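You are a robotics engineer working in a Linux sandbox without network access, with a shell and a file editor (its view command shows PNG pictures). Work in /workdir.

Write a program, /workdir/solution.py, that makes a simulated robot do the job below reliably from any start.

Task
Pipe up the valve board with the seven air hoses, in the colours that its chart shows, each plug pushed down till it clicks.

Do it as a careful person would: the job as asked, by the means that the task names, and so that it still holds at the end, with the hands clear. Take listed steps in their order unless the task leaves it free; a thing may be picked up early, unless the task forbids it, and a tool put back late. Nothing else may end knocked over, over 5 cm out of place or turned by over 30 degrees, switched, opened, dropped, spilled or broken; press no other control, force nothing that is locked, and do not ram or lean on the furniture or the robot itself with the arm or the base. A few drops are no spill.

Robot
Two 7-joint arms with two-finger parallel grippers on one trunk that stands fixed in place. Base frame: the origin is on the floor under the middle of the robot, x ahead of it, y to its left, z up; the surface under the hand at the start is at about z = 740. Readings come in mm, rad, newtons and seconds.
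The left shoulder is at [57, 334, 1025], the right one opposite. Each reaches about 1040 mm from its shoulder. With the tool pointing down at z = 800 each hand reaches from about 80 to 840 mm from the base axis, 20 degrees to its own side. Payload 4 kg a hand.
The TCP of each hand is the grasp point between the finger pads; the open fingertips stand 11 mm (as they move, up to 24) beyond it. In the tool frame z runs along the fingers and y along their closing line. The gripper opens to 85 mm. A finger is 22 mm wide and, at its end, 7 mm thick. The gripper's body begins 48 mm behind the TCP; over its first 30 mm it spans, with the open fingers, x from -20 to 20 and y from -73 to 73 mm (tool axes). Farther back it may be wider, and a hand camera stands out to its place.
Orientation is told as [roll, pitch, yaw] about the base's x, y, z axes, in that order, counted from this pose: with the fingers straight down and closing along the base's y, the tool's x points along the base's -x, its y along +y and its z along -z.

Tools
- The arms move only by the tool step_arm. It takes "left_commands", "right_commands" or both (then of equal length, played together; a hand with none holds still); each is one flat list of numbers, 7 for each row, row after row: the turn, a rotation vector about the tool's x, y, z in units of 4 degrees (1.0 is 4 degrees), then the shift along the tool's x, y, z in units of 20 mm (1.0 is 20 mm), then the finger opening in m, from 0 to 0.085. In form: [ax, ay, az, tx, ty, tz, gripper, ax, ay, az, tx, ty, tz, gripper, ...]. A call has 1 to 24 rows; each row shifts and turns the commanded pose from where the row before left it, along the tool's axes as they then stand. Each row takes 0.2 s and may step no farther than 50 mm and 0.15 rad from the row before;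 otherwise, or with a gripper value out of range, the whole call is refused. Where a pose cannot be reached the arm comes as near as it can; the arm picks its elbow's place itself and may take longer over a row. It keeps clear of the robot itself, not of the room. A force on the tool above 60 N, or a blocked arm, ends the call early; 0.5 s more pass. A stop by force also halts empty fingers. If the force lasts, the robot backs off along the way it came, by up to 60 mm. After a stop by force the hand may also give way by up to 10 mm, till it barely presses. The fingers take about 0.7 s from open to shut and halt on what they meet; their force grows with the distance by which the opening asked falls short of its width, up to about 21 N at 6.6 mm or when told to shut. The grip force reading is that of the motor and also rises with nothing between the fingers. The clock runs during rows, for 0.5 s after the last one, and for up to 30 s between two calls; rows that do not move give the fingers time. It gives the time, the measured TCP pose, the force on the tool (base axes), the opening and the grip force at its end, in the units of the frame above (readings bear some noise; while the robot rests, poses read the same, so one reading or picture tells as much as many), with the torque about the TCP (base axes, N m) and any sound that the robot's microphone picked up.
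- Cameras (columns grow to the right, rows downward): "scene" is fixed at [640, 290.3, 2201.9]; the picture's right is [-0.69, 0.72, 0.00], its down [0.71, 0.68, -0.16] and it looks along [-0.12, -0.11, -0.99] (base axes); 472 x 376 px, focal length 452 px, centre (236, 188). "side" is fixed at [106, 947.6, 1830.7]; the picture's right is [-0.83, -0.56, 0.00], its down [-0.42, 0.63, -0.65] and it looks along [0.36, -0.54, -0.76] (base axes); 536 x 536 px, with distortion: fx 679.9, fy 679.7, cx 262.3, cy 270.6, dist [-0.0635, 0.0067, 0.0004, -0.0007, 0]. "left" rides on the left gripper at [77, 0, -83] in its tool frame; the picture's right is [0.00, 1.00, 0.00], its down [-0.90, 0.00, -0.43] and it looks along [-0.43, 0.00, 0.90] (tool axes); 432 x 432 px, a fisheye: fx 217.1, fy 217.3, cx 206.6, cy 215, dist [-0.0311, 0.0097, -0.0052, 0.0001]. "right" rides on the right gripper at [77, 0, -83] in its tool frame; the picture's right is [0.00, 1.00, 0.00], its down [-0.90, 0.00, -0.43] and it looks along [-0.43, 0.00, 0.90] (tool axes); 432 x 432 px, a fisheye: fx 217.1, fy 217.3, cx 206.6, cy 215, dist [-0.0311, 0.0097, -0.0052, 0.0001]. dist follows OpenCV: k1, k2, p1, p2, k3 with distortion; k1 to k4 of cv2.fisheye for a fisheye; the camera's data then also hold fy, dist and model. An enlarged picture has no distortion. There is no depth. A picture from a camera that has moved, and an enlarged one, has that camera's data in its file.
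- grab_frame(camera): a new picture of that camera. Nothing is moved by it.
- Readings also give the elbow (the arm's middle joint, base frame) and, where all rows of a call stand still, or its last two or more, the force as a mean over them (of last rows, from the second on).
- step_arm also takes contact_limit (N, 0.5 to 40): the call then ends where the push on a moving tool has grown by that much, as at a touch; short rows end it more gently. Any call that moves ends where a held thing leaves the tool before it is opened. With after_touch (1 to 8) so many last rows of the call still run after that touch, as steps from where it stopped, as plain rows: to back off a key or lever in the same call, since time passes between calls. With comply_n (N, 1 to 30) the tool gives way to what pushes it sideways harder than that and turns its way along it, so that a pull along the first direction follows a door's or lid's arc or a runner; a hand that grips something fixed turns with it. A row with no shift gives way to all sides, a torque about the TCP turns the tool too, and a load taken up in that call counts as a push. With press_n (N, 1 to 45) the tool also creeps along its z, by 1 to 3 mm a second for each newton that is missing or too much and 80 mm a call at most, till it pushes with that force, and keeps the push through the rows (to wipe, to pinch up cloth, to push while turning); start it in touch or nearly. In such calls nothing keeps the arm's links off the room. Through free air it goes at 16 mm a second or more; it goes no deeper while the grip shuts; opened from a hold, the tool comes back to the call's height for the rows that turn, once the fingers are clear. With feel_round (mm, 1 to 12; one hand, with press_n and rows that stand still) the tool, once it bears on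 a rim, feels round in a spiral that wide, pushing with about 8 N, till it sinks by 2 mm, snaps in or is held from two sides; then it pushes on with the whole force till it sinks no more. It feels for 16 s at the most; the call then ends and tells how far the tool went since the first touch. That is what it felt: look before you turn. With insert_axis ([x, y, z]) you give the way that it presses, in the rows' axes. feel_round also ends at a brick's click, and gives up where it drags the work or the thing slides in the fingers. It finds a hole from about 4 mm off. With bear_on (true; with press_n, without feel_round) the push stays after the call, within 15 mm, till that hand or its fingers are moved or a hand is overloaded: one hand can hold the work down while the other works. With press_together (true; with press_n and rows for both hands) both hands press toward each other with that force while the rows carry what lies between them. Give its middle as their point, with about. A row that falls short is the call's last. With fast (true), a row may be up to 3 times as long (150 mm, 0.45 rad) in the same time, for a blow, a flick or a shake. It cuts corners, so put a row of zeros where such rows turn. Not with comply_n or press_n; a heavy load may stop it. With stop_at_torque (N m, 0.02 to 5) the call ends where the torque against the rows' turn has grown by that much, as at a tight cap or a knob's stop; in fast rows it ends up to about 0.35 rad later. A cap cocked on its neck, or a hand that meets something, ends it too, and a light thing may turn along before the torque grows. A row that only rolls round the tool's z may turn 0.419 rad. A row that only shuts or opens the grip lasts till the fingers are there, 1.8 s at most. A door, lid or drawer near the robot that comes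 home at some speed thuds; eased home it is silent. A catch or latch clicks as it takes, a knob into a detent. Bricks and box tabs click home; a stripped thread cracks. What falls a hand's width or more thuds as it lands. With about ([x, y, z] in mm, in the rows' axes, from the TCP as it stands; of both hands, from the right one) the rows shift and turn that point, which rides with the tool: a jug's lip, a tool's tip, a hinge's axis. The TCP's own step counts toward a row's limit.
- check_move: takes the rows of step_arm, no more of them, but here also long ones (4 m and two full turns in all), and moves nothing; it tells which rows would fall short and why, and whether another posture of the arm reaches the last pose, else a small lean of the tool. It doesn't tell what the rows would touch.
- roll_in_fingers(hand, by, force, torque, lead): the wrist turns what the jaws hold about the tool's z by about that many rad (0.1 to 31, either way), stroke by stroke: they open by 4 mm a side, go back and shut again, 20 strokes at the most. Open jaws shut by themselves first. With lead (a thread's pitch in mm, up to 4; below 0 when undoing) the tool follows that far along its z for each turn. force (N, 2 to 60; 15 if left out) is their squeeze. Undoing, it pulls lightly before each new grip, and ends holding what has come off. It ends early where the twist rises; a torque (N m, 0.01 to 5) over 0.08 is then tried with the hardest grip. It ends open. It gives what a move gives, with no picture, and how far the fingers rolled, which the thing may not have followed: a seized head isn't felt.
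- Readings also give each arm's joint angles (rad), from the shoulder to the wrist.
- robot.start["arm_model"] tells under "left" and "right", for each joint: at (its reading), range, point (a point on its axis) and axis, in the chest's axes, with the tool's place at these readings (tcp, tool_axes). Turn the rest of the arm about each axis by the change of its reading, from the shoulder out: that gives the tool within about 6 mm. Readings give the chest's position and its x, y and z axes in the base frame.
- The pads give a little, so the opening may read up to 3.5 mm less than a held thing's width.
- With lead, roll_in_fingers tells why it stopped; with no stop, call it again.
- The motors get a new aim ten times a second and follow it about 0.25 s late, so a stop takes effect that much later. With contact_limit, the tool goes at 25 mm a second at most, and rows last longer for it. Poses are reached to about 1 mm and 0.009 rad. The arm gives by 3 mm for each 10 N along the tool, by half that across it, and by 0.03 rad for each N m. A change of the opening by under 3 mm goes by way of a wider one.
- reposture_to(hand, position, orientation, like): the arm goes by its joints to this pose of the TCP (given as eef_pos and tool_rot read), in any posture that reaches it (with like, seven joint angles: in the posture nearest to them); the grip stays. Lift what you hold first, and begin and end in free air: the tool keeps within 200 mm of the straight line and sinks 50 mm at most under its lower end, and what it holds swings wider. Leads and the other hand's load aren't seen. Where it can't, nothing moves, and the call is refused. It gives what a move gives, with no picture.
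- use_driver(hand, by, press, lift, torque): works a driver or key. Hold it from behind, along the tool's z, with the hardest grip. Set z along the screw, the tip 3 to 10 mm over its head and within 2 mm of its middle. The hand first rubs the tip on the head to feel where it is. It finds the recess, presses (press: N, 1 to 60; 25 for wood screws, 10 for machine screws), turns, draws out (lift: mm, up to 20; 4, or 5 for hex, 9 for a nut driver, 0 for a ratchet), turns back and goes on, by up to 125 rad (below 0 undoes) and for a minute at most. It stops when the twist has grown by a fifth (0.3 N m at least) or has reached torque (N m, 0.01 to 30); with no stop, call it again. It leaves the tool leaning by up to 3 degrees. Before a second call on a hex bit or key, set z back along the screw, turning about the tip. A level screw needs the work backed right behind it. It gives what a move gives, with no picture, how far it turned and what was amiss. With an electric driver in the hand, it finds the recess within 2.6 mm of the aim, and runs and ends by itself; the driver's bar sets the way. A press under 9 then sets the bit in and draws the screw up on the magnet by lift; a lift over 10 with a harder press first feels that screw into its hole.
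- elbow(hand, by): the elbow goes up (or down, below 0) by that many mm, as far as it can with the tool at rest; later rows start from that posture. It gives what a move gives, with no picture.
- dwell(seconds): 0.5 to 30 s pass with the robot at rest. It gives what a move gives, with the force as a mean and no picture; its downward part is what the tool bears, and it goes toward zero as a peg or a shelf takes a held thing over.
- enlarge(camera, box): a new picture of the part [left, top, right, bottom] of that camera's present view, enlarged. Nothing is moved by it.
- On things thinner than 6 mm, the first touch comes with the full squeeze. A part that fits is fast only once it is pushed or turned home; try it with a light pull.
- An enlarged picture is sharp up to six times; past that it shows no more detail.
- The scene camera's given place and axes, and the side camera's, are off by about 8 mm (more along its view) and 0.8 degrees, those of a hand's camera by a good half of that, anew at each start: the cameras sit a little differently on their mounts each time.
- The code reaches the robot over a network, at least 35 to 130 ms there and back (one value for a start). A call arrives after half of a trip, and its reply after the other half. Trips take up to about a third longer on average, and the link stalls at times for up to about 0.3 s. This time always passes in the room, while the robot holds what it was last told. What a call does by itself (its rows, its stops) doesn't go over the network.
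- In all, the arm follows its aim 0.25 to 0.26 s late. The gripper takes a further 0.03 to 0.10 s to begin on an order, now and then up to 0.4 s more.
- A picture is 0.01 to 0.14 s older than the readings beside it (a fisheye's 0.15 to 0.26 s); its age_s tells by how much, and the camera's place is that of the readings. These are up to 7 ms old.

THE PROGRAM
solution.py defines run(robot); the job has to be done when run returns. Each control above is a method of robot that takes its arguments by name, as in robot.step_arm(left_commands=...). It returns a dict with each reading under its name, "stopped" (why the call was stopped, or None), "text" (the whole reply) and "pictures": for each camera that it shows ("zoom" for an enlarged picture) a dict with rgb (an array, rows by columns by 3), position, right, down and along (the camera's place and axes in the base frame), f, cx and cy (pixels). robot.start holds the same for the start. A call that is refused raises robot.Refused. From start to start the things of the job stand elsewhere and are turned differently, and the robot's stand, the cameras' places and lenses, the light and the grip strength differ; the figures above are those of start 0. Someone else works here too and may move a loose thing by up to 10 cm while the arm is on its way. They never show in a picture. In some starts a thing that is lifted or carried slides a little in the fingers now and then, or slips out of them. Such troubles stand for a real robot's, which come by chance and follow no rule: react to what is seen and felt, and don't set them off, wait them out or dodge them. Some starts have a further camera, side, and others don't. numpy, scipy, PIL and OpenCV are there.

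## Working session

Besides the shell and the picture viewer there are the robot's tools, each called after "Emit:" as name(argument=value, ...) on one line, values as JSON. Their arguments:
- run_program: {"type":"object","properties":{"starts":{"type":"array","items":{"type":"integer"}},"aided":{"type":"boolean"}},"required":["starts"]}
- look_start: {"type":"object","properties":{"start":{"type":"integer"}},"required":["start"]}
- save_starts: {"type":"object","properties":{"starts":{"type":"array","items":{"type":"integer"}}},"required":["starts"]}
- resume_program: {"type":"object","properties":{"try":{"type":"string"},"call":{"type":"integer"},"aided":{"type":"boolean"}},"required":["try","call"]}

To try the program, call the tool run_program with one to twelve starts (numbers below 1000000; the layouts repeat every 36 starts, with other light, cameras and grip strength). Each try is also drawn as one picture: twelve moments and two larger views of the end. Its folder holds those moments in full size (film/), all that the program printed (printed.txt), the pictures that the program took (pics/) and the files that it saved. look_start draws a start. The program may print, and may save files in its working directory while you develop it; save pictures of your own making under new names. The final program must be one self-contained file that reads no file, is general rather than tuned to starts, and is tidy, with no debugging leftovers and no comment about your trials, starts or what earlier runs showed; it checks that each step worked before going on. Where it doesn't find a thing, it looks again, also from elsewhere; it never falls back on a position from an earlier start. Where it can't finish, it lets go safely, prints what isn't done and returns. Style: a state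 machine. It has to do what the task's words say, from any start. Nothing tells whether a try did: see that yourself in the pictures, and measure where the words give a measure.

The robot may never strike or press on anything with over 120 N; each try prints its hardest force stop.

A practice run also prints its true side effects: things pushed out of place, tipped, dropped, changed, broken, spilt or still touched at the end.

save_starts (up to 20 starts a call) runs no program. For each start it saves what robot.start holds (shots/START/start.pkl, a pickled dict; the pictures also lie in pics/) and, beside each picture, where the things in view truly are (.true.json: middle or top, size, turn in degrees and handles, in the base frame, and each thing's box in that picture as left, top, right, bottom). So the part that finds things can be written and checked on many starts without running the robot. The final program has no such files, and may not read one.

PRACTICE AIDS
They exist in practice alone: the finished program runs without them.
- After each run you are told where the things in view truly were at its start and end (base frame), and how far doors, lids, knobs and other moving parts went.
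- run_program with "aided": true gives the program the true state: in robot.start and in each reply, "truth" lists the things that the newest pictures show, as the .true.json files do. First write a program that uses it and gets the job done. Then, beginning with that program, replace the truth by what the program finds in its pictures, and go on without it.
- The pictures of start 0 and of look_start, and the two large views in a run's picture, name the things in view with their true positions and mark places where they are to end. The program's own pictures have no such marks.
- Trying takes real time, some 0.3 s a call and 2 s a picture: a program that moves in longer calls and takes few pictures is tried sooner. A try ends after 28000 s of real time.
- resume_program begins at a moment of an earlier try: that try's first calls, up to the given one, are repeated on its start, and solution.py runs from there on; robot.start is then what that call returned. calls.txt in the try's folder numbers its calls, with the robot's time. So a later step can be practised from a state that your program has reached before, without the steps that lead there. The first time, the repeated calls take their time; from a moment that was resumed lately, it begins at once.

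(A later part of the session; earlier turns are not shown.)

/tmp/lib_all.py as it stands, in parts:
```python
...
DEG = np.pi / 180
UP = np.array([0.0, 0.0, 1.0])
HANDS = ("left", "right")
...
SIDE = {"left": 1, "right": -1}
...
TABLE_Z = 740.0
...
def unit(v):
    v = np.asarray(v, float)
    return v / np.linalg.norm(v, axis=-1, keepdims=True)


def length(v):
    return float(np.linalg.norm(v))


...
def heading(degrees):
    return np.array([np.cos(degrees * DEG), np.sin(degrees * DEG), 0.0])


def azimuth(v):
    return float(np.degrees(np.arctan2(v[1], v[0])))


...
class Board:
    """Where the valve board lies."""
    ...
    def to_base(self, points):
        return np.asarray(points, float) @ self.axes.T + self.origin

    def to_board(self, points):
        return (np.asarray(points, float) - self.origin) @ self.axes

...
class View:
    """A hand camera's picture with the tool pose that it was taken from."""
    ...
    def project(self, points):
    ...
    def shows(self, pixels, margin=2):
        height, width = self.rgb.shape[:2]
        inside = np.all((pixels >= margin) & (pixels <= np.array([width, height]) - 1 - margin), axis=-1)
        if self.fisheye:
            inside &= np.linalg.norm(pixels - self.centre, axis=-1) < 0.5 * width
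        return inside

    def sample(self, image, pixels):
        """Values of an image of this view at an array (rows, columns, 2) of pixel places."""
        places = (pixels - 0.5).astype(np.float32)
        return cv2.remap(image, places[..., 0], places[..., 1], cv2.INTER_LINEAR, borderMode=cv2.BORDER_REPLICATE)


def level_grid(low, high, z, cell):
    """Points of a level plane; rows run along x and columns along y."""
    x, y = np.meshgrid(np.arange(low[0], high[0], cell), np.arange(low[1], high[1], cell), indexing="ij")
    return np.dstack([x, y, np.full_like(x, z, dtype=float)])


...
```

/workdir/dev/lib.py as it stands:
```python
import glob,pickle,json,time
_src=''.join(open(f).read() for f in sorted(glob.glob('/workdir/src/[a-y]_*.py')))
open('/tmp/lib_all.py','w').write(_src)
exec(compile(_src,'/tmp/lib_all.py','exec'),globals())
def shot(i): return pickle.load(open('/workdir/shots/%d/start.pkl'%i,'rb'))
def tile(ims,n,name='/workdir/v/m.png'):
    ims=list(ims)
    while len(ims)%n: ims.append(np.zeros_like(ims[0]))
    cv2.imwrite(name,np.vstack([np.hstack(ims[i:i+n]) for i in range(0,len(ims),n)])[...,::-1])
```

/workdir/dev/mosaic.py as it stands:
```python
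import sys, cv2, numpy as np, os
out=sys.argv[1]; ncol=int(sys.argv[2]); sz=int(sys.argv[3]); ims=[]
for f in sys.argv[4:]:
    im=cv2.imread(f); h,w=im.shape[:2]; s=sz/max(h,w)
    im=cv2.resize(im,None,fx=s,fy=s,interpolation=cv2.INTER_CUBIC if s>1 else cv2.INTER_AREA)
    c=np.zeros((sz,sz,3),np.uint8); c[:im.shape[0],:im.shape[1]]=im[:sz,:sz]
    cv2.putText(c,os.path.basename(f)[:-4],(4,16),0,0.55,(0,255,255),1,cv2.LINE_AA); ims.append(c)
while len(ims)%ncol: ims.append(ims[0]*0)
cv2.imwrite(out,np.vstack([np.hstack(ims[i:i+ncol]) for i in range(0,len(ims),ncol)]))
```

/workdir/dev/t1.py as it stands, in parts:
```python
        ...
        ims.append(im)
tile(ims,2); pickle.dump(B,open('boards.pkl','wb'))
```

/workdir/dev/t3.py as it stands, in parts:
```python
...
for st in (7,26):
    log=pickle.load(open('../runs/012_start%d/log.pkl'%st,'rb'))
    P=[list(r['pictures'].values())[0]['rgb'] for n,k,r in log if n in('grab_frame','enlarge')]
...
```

View /workdir/v/m.png

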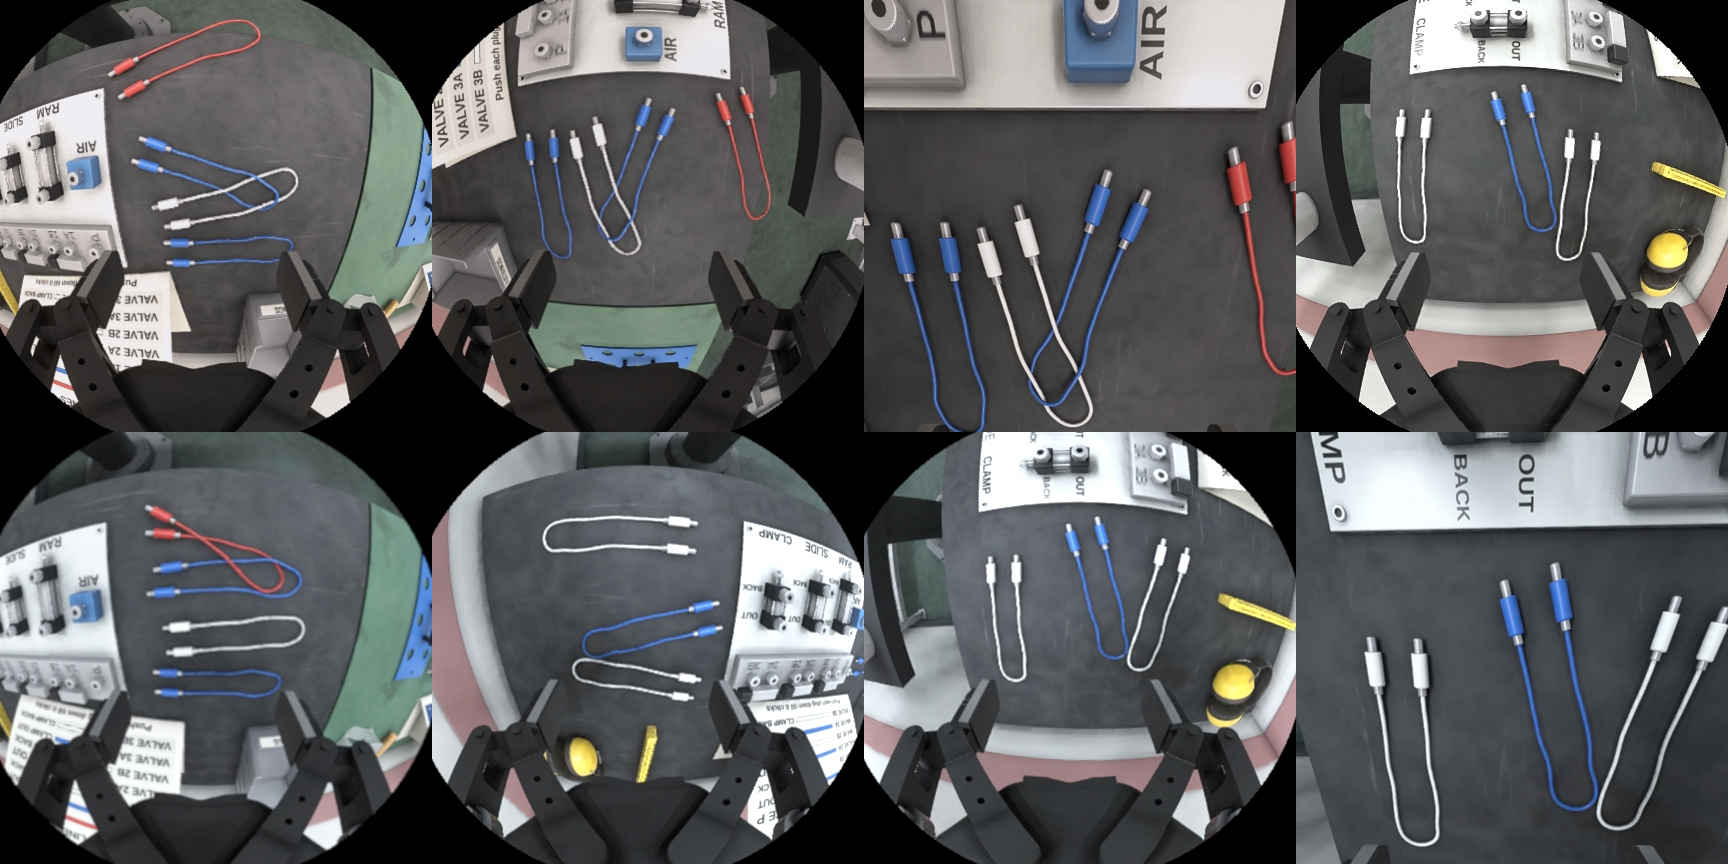

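```bash
cd /workdir; cat > src/c_plugs.py <<'E'


# A plug, along its axis from the front of its coloured body (its nose).
TIP_LENGTH, TIP_R = 12.0, 4.0
BODY_LENGTH, BODY_R = 28.0, 6.5
FERRULE_LENGTH, FERRULE_R = 7.0, 3.75
HOSE_LENGTH = 350.0
LYING_Z = TABLE_Z + BODY_R
COLOURS = ("red", "blue", "white")


class Plug:
    """A plug's colour, its nose and the direction in which its tip points."""

    def __init__(self, colour, nose, axis, score=0.0):
        self.colour = colour
        self.nose = np.asarray(nose, float)
        self.axis = unit(axis)
        self.score = score
        self.mate = None

    def at(self, station):
        return self.nose + station * self.axis

    @property
    def middle(self):
        return self.at(-BODY_LENGTH / 2)

    def held_by(self, origin, axes):
        """The plug in the base frame, when this one is given in a tool's frame."""
        return Plug(self.colour, origin + axes @ self.nose, axes @ self.axis, self.score)


def likeness(rgb, colour):
    """How much each pixel looks like a hose colour, from 0 to 1."""
    red, green, blue = np.moveaxis(rgb.astype(np.float32), -1, 0)
    if colour == "red":
        return np.clip(((red - np.maximum(green, blue)) / (red + 40) - 0.06) / 0.3, 0, 1)
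    if colour == "blue":
        return np.clip(((blue - red) / (blue + 40) - 0.1) / 0.3, 0, 1)
    least, most = np.minimum(np.minimum(red, green), blue), np.maximum(np.maximum(red, green), blue)
    return np.clip((least - np.maximum(most - least - 20, 0) - 100) / 90, 0, 1)


def plug_masks(yaw, cell):
    """Filters for a plug that points along a yaw, about its body's middle: body, flanks, ends and hose."""
    half = int(40 / cell)
    spots = np.dstack(np.mgrid[-half:half + 1, -half:half + 1]) * cell
    along, across = spots @ heading(yaw)[:2], spots @ heading(yaw + 90)[:2]

    def box(a, b, c, d):
        mask = (np.clip(np.minimum(along - a, b - along) / cell + 0.5, 0, 1)
                * np.clip(np.minimum(across - c, d - across) / cell + 0.5, 0, 1))
        return (mask / mask.sum()).astype(np.float32)

    halves = box(-13, 13, -5.5, -1), box(-13, 13, 1, 5.5), box(-13, -3, -5.5, 5.5), box(3, 13, -5.5, 5.5)
    flanks = (box(-13, 13, 8, 11) + box(-13, 13, -11, -8)) / 2
    shoulders = sum(box(a, a + 5, c, c + 3) for a in (-21, 16) for c in (-7.5, 4.5)) / 4
    return halves, 0.6 * flanks + 0.4 * shoulders


def find_plugs(view, colour, low, high, z=LYING_Z, hidden=None):
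    """Plugs of a colour that lie about level at a height within a box of the base frame, best first."""
    cell = 1.5
    grid = level_grid(low, high, z, cell)
    pixels = view.project(grid)
    tint = view.sample(likeness(view.rgb, colour), pixels) * view.shows(pixels)
    yaws = np.arange(0, 180, 10)
    scores = []
    for yaw in yaws:
        halves, round_it = plug_masks(yaw, cell)
        body = np.min([cv2.filter2D(tint, -1, mask) for mask in halves], axis=0)
        scores.append(body - cv2.filter2D(tint, -1, round_it))
    best, best_yaw = np.max(scores, axis=0), yaws[np.argmax(scores, axis=0)]
    if hidden is not None:
        best[hidden(grid)] = 0
    plugs = []
    while best.max() > 0.4 and len(plugs) < 8:
        i, j = np.unravel_index(best.argmax(), best.shape)
        middle, axis = grid[i, j], heading(best_yaw[i, j])
        if hose_showing(view, colour, middle, axis) > hose_showing(view, colour, middle, -axis):
            axis = -axis
        plugs.append(Plug(colour, middle + axis * BODY_LENGTH / 2, axis, float(best[i, j])))
        offset = grid - middle
        best[(np.abs(offset @ axis) < 26) & (np.abs(offset @ np.cross(UP, axis)) < 10)] = 0
    return plugs


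def hose_showing(view, colour, middle, way):
    """How clearly a hose leaves a plug's body in a direction."""
    tint = likeness(view.rgb, colour)
    across = unit(np.cross(way, view.position - middle))
    run = np.arange(0, 16, 1.0)[:, None]
    lines = np.array([middle + way * (27 + run) + across * (offset + bend * run)
                      for offset in np.arange(-4, 4.1, 1.0) for bend in (-0.3, -0.15, 0, 0.15, 0.3)])
    centre, left, right = (view.sample(tint, view.project(lines + k * across)) for k in (0, -4.5, 4.5))
    return float((centre - (left + right) / 2).mean(axis=1).max())


def pair_plugs(view, plugs):
    """Follows each plug's hose over the table and notes the plug at its other end as its mate."""
    step = 7.0
    for plug in plugs:
        tint = cv2.GaussianBlur(likeness(view.rgb, plug.colour), (0, 0), 0.6)
        places = plug.at(-BODY_LENGTH - FERRULE_LENGTH)[None] * [1, 1, 0] + UP * (TABLE_Z + 3)
        yaws, costs = np.array([azimuth(-plug.axis) * DEG]), np.zeros(1)
        bends = np.array([-30, -20, -12, -6, 0, 6, 12, 20, 30]) * DEG
        ends = []
        for count in range(1, int(1.15 * HOSE_LENGTH / step)):
            yaws = (yaws[:, None] + bends).ravel()
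            ways = np.c_[np.cos(yaws), np.sin(yaws), np.zeros_like(yaws)]
            places = np.repeat(places, len(bends), axis=0) + step * ways
            line = places[:, None] - ways[:, None] * np.array([0, 0.5])[:, None] * step
            centre, left, right = (view.sample(tint, view.project(line + k * np.cross(UP, ways)[:, None])).mean(axis=1)
                                   for k in (0, -5, 5))
            seen = np.clip((centre - np.minimum(left, right)) / 0.35, 0, 1)
            costs = (costs[:, None] + 1.5 * bends ** 2).ravel() + 1 - seen
            order = np.argsort(costs)
            cells = np.round(np.c_[places[order, :2] / 2, yaws[order] / 0.2]).astype(int)
            keep = order[np.sort(np.unique(cells, axis=0, return_index=True)[1])[:150]]
            places, yaws, costs, ways = places[keep], yaws[keep], costs[keep], ways[keep]
            for other in plugs:
                if other is not plug and other.colour == plug.colour and count * step > 0.85 * HOSE_LENGTH:
                    gap = np.linalg.norm((places - other.at(-BODY_LENGTH - FERRULE_LENGTH))[:, :2], axis=1)
                    ends += [(cost, other) for cost in costs[(gap < 6) & (ways @ other.axis > 0.8)]]
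        cost, mate = min(ends, key=lambda end: end[0], default=(np.inf, None))
        plug.mate = mate if cost < 14 else None
        plug.cost = cost


def body_outline(plug, eye):
    """Points of the edge of a plug's coloured body as seen from an eye, and for each a point just outside."""
    toward = eye - plug.nose
    station = toward @ plug.axis
    distance = length(toward - station * plug.axis)
    near = unit(toward - station * plug.axis)
    side = np.cross(plug.axis, near)
    points, outward = [], []
    for sign in (-1, 1):
        normal = near * BODY_R / distance + sign * side * np.sqrt(1 - (BODY_R / distance) ** 2)
        for s in np.linspace(2.5, BODY_LENGTH - 2.5, 10):
            points.append(plug.at(-s) + BODY_R * normal)
            outward.append(normal)
    for end, way, metal in ((0, 1, TIP_R), (-BODY_LENGTH, -1, FERRULE_R)):
        face_shows = way * (station - end) > 0
        for across in (-4.9, -4.4, -2.5, -1.2, 0, 1.2, 2.5, 4.4, 4.9):
            radius = metal if face_shows and abs(across) < metal else BODY_R - 0.6
            depth = np.sqrt(radius ** 2 - across ** 2) * (-1 if face_shows and abs(across) > metal else 1)
            points.append(plug.at(end) + across * side + depth * near)
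            outward.append(way * plug.axis)
    return np.array(points), np.array(points) + np.array(outward)


def edge_marks(view, tint, plug, reach):
    """For each outline point: the pixel of the picture's edge near it, the edge's normal and its strength."""
    points, outside = body_outline(plug, view.position)
    pixels = view.project(points)
    normals = unit(view.project(outside) - pixels)
    scale = view.f / length(plug.middle - view.position)
    gap = max(1.0, 0.3 * scale)
    offsets = np.arange(-reach * scale - 1, reach * scale + 1.01, 0.25)
    inner, outer = (view.sample(tint, pixels[:, None] + normals[:, None] * (offsets + k)[:, None]) for k in (-gap, gap))
    drop = np.maximum(inner - outer, 0)
    peak = (drop * (1 - 0.4 * (offsets / offsets[-1]) ** 2)).argmax(axis=1)
    weight = drop ** 3 * (np.abs(offsets - offsets[peak][:, None]) < 1.5 * gap) + 1e-9
    found = pixels + normals * (weight @ offsets / weight.sum(axis=1))[:, None]
    strength = np.clip(drop.max(axis=1) / 0.3, 0, 1) * view.shows(found)
    return found, normals / scale, strength


def fit_plug(views, plug, spread=(20, 20, 20), lean=0.3):
    """Fits a plug to the edges in some views; its score is the least share of its outline that a view confirms."""
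    tints = [cv2.GaussianBlur(likeness(view.rgb, plug.colour), (0, 0), 0.8) for view in views]
    level = unit(np.cross(UP + 1e-6, plug.axis))
    swings = np.array([level, np.cross(plug.axis, level)])

    def moved(x):
        axis = unit(plug.axis + x[3:] @ swings)
        return Plug(plug.colour, plug.middle + x[:3] + axis * BODY_LENGTH / 2, axis)

    def misses(x, marks):
        return [((view.project(body_outline(moved(x), view.position)[0]) - found) * normals).sum(axis=1)
                for view, (found, normals, _) in zip(views, marks)]

    def errors(x, marks):
        weighted = [miss * strength / 0.15 for miss, (_, _, strength) in zip(misses(x, marks), marks)]
        return np.concatenate(weighted + [x / np.r_[spread, 0.5, lean]])

    x = np.zeros(5)
    for reach in (4.0, 2.5, 1.2, 0.7):
        marks = [edge_marks(view, tint, moved(x), reach) for view, tint in zip(views, tints)]
        x = least_squares(errors, x, args=(marks,), loss="soft_l1", x_scale=[1, 1, 1, 0.05, 0.05], max_nfev=8).x
    fitted = moved(x)
    fitted.score = min(float(np.mean((np.abs(miss) < 0.5) * strength))
                       for miss, (_, _, strength) in zip(misses(x, marks), marks))
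    return fitted
E
cat >> dev/lib.py <<'E'
np.set_printoptions(linewidth=200,suppress=True,precision=2)
def views_of(path):
    log=pickle.load(open(path,'rb')); out=[]; last=log[0][2]
    for n,k,r in log:
        if 'left_eef_pos' in r: last=r
        if n in('grab_frame','enlarge') and k['camera'] in HANDS:
            v=View(list(r['pictures'].values())[0],last[k['camera']+'_eef_pos']); v.hand=k['camera']; v.truth=r.get('truth'); v.reading=last; out.append(v)
    return out
def draw(v,plugs,scale=1,im=None):
    im=cv2.resize(v.rgb,None,fx=scale,fy=scale,interpolation=cv2.INTER_CUBIC) if im is None else im
    for p in plugs:
        for u in v.project(body_outline(p,v.position)[0])*scale: cv2.circle(im,(int(u[0]),int(u[1])),1 if scale*v.f>500 else 0,(0,255,0),-1)
        u=v.project(p.at(12))*scale; cv2.circle(im,(int(u[0]),int(u[1])),2,(255,255,0),-1)
    return im
E
cat > dev/t4.py <<'E'
from lib import *
ims=[]
for st in (3,7,13,25,26):
    V=views_of('../runs/012_start%d/log.pkl'%st)
    b=Board(*pickle.load(open('boards.pkl','rb'))[st])
    for v in (V[4],V[10]) if st!=26 else (V[0],V[10]):
        s=SIDE[v.hand]; c=b.to_base([-130,s*330,0]); t=time.time(); P=[]
        def hidden(g):
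            q=b.to_board(g); return (q[...,1]*s<195)|(q[...,0]>90)
        for col in COLOURS: P+=find_plugs(v,col,c[:2]-240,c[:2]+240,hidden=hidden)
        t1=time.time(); pair_plugs(v,P); t2=time.time()
        print(st,v.hand,'%.1f %.1f'%(t1-t,t2-t1),' '.join('%s%d:%.2f,%d,m%s,%.0f'%(p.colour[0],i,p.score,azimuth(p.axis),P.index(p.mate) if p.mate else '-',p.cost) for i,p in enumerate(P)))
        ims.append(draw(v,P)[:320])
tile(ims,4)
E
cd dev; python3 t4.py
```

```text
3 left 1.9 1.6 r0:0.88,-70,m2,1 r1:0.82,-70,m4,1 r2:0.52,-70,m0,1 r3:0.45,110,m-,inf r4:0.43,-70,m1,1 r5:0.43,110,m-,inf b6:0.89,-100,m7,1 b7:0.88,-100,m6,1 b8:0.75,-80,m9,1 b9:0.68,-80,m8,1 b10:0.67,-80,m11,1 b11:0.63,-80,m10,1 b12:0.60,-80,m8,1 b13:0.58,100,m-,inf w14:0.98,-100,m15,2 w15:0.93,-100,m14,1
3 right 1.8 1.5 b0:0.93,100,m3,1 b1:0.90,100,m7,1 b2:0.52,-80,m5,6 b3:0.52,100,m0,1 b4:0.51,-20,m-,inf b5:0.49,-80,m-,inf b6:0.49,-80,m-,inf b7:0.49,100,m1,1 w8:0.97,119,m9,1 w9:0.95,119,m8,1 w10:0.93,119,m11,1 w11:0.92,119,m10,2 w12:0.52,-140,m-,inf w13:0.42,50,m-,inf w14:0.42,40,m-,inf
7 left 1.8 1.9 r0:0.75,-70,m2,1 r1:0.66,-60,m3,1 r2:0.66,-70,m3,1 r3:0.61,-70,m2,1 r4:0.58,-70,m0,2 r5:0.57,110,m-,inf r6:0.53,110,m-,inf r7:0.51,119,m-,inf b8:0.95,-110,m9,3 b9:0.94,-110,m8,3 b10:0.87,-90,m12,1 b11:0.78,-90,m13,1 b12:0.53,-90,m10,1 b13:0.44,-90,m12,1 b14:0.44,90,m-,inf b15:0.42,50,m-,inf w16:0.97,-80,m17,2 w17:0.96,-80,m16,2 w18:0.52,90,m-,inf
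7 right 1.8 1.4 b0:0.93,110,m1,1 b1:0.92,110,m0,1 b2:0.49,-80,m3,6 b3:0.49,-80,m2,7 b4:0.48,-70,m-,inf b5:0.48,150,m-,inf b6:0.48,-70,m-,inf b7:0.47,-80,m-,inf w8:0.97,80,m11,1 w9:0.95,90,m10,1 w10:0.94,90,m9,1 w11:0.94,80,m8,1 w12:0.46,50,m-,inf w13:0.45,-140,m-,inf
13 left 1.9 1.9 r0:0.80,-100,m2,1 r1:0.76,-100,m3,1 r2:0.55,-100,m0,1 r3:0.54,-100,m1,1 r4:0.51,80,m-,inf r5:0.48,80,m-,inf r6:0.47,70,m-,inf r7:0.46,80,m-,inf b8:0.90,-90,m9,1 b9:0.89,-90,m8,1 b10:0.78,-70,m15,1 b11:0.71,-70,m14,1 b12:0.59,-70,m10,1 b13:0.56,10,m-,inf b14:0.54,-70,m11,1 b15:0.52,-70,m10,1 w16:0.94,-90,m17,4 w17:0.92,-90,m16,5 w18:0.44,150,m-,inf
13 right 1.8 1.2 b0:0.88,59,m7,4 b1:0.88,59,m3,4 b2:0.58,-120,m-,inf b3:0.54,59,m1,4 b4:0.54,10,m2,12 b5:0.53,70,m-,inf b6:0.49,-110,m-,inf b7:0.48,59,m0,4 w8:0.95,70,m9,1 w9:0.95,70,m8,1 w10:0.92,100,m11,3 w11:0.90,100,m10,3
25 left 1.8 1.9 r0:0.89,-100,m3,1 r1:0.84,-100,m2,1 r2:0.48,-100,m1,1 r3:0.47,-100,m0,1 r4:0.46,80,m-,inf r5:0.45,80,m-,inf r6:0.43,70,m-,inf r7:0.42,80,m-,inf b8:0.94,-90,m9,1 b9:0.90,-90,m8,1 b10:0.82,-100,m12,1 b11:0.74,-100,m10,1 b12:0.58,-90,m10,1 b13:0.56,80,m-,inf b14:0.54,80,m-,inf b15:0.53,90,m-,inf w16:0.96,-100,m17,1 w17:0.95,-100,m16,1 w18:0.41,-70,m-,inf
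25 right 1.8 1.6 b0:0.85,70,m2,1 b1:0.84,70,m5,1 b2:0.58,70,m0,1 b3:0.57,-110,m-,inf b4:0.57,-100,m7,7 b5:0.56,70,m1,1 b6:0.56,-110,m-,inf b7:0.54,0,m4,11 w8:0.95,59,m15,1 w9:0.90,59,m8,1 w10:0.89,90,m11,1 w11:0.86,90,m10,1 w12:0.42,-120,m-,inf w13:0.42,-120,m-,inf w14:0.41,-120,m-,inf w15:0.41,59,m8,1
26 left 1.6 1.7 r0:0.88,-120,m2,3 r1:0.88,-100,m2,3 r2:0.56,-110,m1,3 r3:0.48,50,m-,inf r4:0.47,20,m-,inf r5:0.45,-100,m-,inf r6:0.44,-130,m0,3 r7:0.42,80,m-,inf b8:0.78,-90,m9,2 b9:0.76,-90,m8,2 b10:0.66,-90,m15,1 b11:0.65,80,m-,inf b12:0.64,100,m-,inf b13:0.64,80,m-,inf b14:0.63,90,m-,inf b15:0.60,-90,m10,1 w16:0.90,-90,m17,1 w17:0.85,-90,m16,1 w18:0.46,90,m-,inf w19:0.42,119,m-,inf
26 right 1.7 1.4 b0:0.84,100,m2,1 b1:0.83,100,m0,1 b2:0.61,100,m0,1 b3:0.60,-70,m5,7 b4:0.58,-80,m-,inf b5:0.58,100,m-,inf b6:0.58,-70,m-,inf b7:0.58,-80,m-,inf w8:0.94,80,m11,1 w9:0.93,90,m10,1 w10:0.92,90,m9,1 w11:0.92,80,m8,1 w12:0.44,-140,m-,inf w13:0.43,160,m-,inf
```

```bash
cd /workdir; python3 - <<'E'
t=open('src/c_plugs.py').read()
a=t.index("def likeness"); b=t.index("def find_plugs")
t=t[:a]+'''def likeness(rgb, colour):
    """How much each pixel looks like a hose colour: 0 for the table, about 1 for a well-lit plug."""
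    red, green, blue = np.moveaxis(rgb.astype(np.float32), -1, 0)
    if colour == "red":
        return np.maximum(red - np.maximum(green, blue) - 10, 0) / 130
    if colour == "blue":
        return np.maximum(blue - red - 15, 0) / 120
    least, most = np.minimum(np.minimum(red, green), blue), np.maximum(np.maximum(red, green), blue)
    return np.maximum(least - np.maximum(most - least - 20, 0) - 80, 0) / 140


def plug_masks(yaw, cell):
    """Filters about the middle of a plug's body that lies along a yaw: its quarters, and its surroundings."""
    half = int(24 / cell)
    spots = np.dstack(np.mgrid[-half:half + 1, -half:half + 1]) * cell
    along, across = spots @ heading(yaw)[:2], spots @ heading(yaw + 90)[:2]

    def box(a, b, c, d):
        mask = (np.clip(np.minimum(along - a, b - along) / cell + 0.5, 0, 1)
                * np.clip(np.minimum(across - c, d - across) / cell + 0.5, 0, 1))
        return (mask / mask.sum()).astype(np.float32)

    quarters = [box(a, a + 10, c, c + 3) for a in (-12.5, 2.5) for c in (-5.5, 2.5)]
    flanks = (box(-13, 13, 8, 11) + box(-13, 13, -11, -8)) / 2
    shoulders = sum(box(a, a + 5, c, c + 3) for a in (-21, 16) for c in (-7.5, 4.5)) / 4
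    return quarters, 0.6 * flanks + 0.4 * shoulders


'''+t[b:]
t=t.replace("halves, round_it = plug_masks","quarters, round_it = plug_masks").replace("for mask in halves]","for mask in quarters]")
t=t.replace("while best.max() > 0.4 and","while best.max() > 0.25 and")
open('src/c_plugs.py','w').write(t)
E
cd dev; python3 t4.py
```

```text
3 left 1.5 0.8 r0:0.62,-70,m1,5 r1:0.61,-70,m0,5 b2:0.80,-100,m4,2 b3:0.75,-80,m5,2 b4:0.72,-100,m2,2 b5:0.68,-80,m3,2 w6:0.94,-100,m7,1 w7:0.91,-100,m6,1
3 right 1.4 1.0 b0:0.81,100,m1,2 b1:0.80,100,m0,2 w2:1.14,119,m3,1 w3:1.12,119,m2,1 w4:1.02,119,m5,1 w5:1.02,119,m4,1 w6:0.40,50,m-,inf w7:0.35,50,m-,inf w8:0.32,130,m-,inf w9:0.31,59,m-,inf
7 left 1.5 0.9 r0:0.66,-70,m1,3 r1:0.62,-70,m0,3 b2:0.78,-110,m3,5 b3:0.71,-110,m2,5 b4:0.69,-90,m5,6 b5:0.66,-90,m4,6 w6:0.97,-80,m7,2 w7:0.94,-80,m6,2 w8:0.35,90,m-,inf
7 right 1.5 1.0 b0:0.87,110,m1,2 b1:0.83,110,m0,2 w2:1.16,90,m3,1 w3:1.14,90,m2,1 w4:1.09,80,m5,1 w5:1.06,80,m4,1 w6:0.39,50,m-,inf w7:0.35,-140,m-,inf w8:0.32,130,m-,inf w9:0.31,59,m-,inf
13 left 1.3 0.7 r0:0.63,-100,m1,4 r1:0.57,-100,m0,5 b2:0.75,-70,m3,3 b3:0.74,-70,m2,3 b4:0.71,-90,m5,3 b5:0.71,-90,m4,3 w6:0.92,-90,m7,4 w7:0.89,-90,m6,4
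13 right 1.3 0.5 b0:0.63,59,m1,7 b1:0.62,59,m0,7 w2:0.89,70,m3,1 w3:0.88,70,m2,1 w4:0.83,100,m5,3 w5:0.82,100,m4,3
25 left 1.4 0.7 r0:0.69,-100,m1,2 r1:0.65,-100,m0,2 b2:0.84,-90,m4,2 b3:0.80,-100,m5,2 b4:0.79,-90,m2,2 b5:0.77,-100,m3,2 w6:1.10,-100,m7,1 w7:1.08,-100,m6,1
25 right 1.4 0.9 b0:0.73,70,m1,2 b1:0.71,80,m0,2 w2:1.09,59,m3,1 w3:1.05,59,m2,1 w4:0.95,90,m5,1 w5:0.94,90,m4,1 w6:0.32,130,m-,inf w7:0.30,50,m-,inf w8:0.26,-50,m-,inf w9:0.25,59,m-,inf
26 left 1.4 0.8 r0:0.65,-120,m1,4 r1:0.65,-100,m0,4 b2:0.81,-90,m3,3 b3:0.76,-80,m2,3 b4:0.63,-90,m5,3 b5:0.60,-90,m4,3 w6:0.91,-90,m7,1 w7:0.76,-90,m6,1
26 right 1.4 1.0 b0:0.92,100,m1,2 b1:0.88,100,m0,2 w2:1.14,80,m3,1 w3:1.14,80,m2,1 w4:1.03,90,m5,1 w5:1.01,90,m4,1 w6:0.33,50,m-,inf w7:0.26,-9,m-,inf w8:0.26,50,m-,inf w9:0.25,160,m-,inf
```

```bash
cd /workdir; python3 dev/mosaic.py v/m.png 2 800 shots/0/pics/000_scene.png shots/0/pics/000_side.png; python3 -c "
import cv2; print(cv2.imread('/workdir/v/m.png').shape)"
```

```text
(800, 1600, 3)
```

View /workdir/v/m.png

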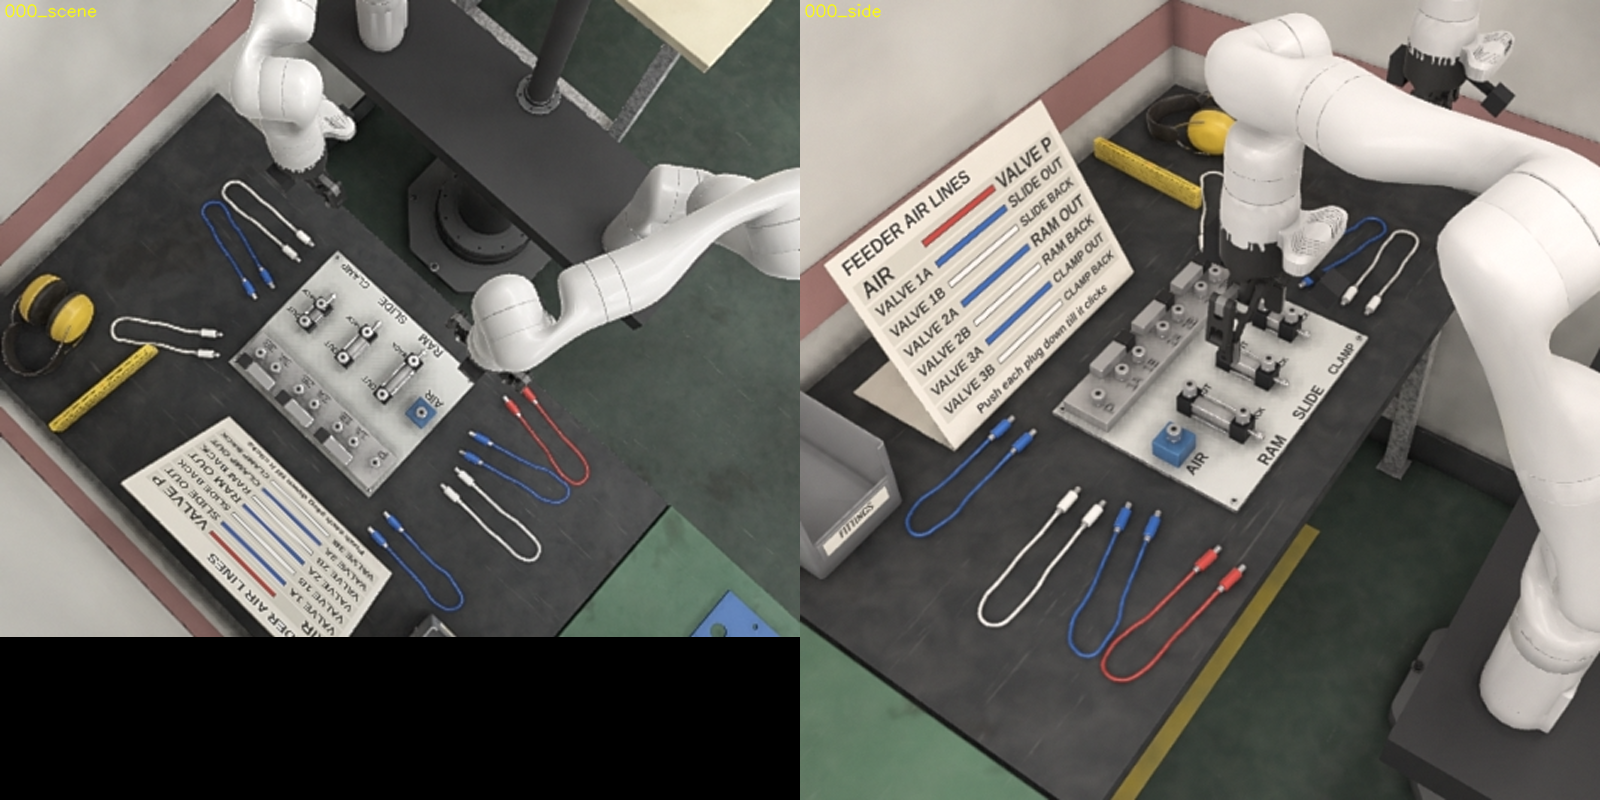

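```bash
cd /workdir/dev; python3 - <<'E'
from lib import *
s=shot(0); b=Board(703.9,110.3,0)
def ray(c,u):
    K=np.array([[c['f'],0,c['cx']],[0,c.get('fy',c['f']),c['cy']],[0,0,1]])
    n=cv2.undistortPoints(np.array([[u]],float),K,np.array(c.get('dist',[0]*5),float))[0,0]
    return np.array(c['position']),unit(n[0]*np.array(c['right'])+n[1]*np.array(c['down'])+np.array(c['along']))
def tri(R):
    A=sum(np.eye(3)-np.outer(d,d) for p,d in R); B=sum((np.eye(3)-np.outer(d,d))@p for p,d in R); return b.to_board(np.linalg.solve(A,B))
sc,sd=s['pictures']['scene'],s['pictures']['side']
for n,u,v in (('TR',(123,483),(240,100)),('BR',(229,418),(333,273)),('BL',(392,574),(152,450)),('plate',(369,496),(253,410)),('lvl',(157,349),(399,193)),('muff',(70,315),(410,131))):
    print(n,tri([ray(sc,np.array(u)/1.695),ray(sd,np.array(v)/1.4925)]))
p,d=ray(sd,np.array((100,505))/1.4925); P=p+d*(740-p[2])/d[2]; print(b.to_board(P))
print(tri([(P,UP),ray(sd,np.array((84,441))/1.4925)]),tri([(P,UP),ray(sd,np.array((93,470))/1.4925)]))
E
```

```text
TR [ 264.16  -76.2  1038.7 ]
BR [120.02 -78.89 785.14]
BL [112.77 329.67 784.85]
plate [ 43.46 205.24 789.88]
lvl [ 117.91 -255.39  825.05]
muff [ 189.48 -409.25  828.66]
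[143.51 418.87 740.  ]
[141.23 414.92 869.66] [141.72 415.76 812.12]
```

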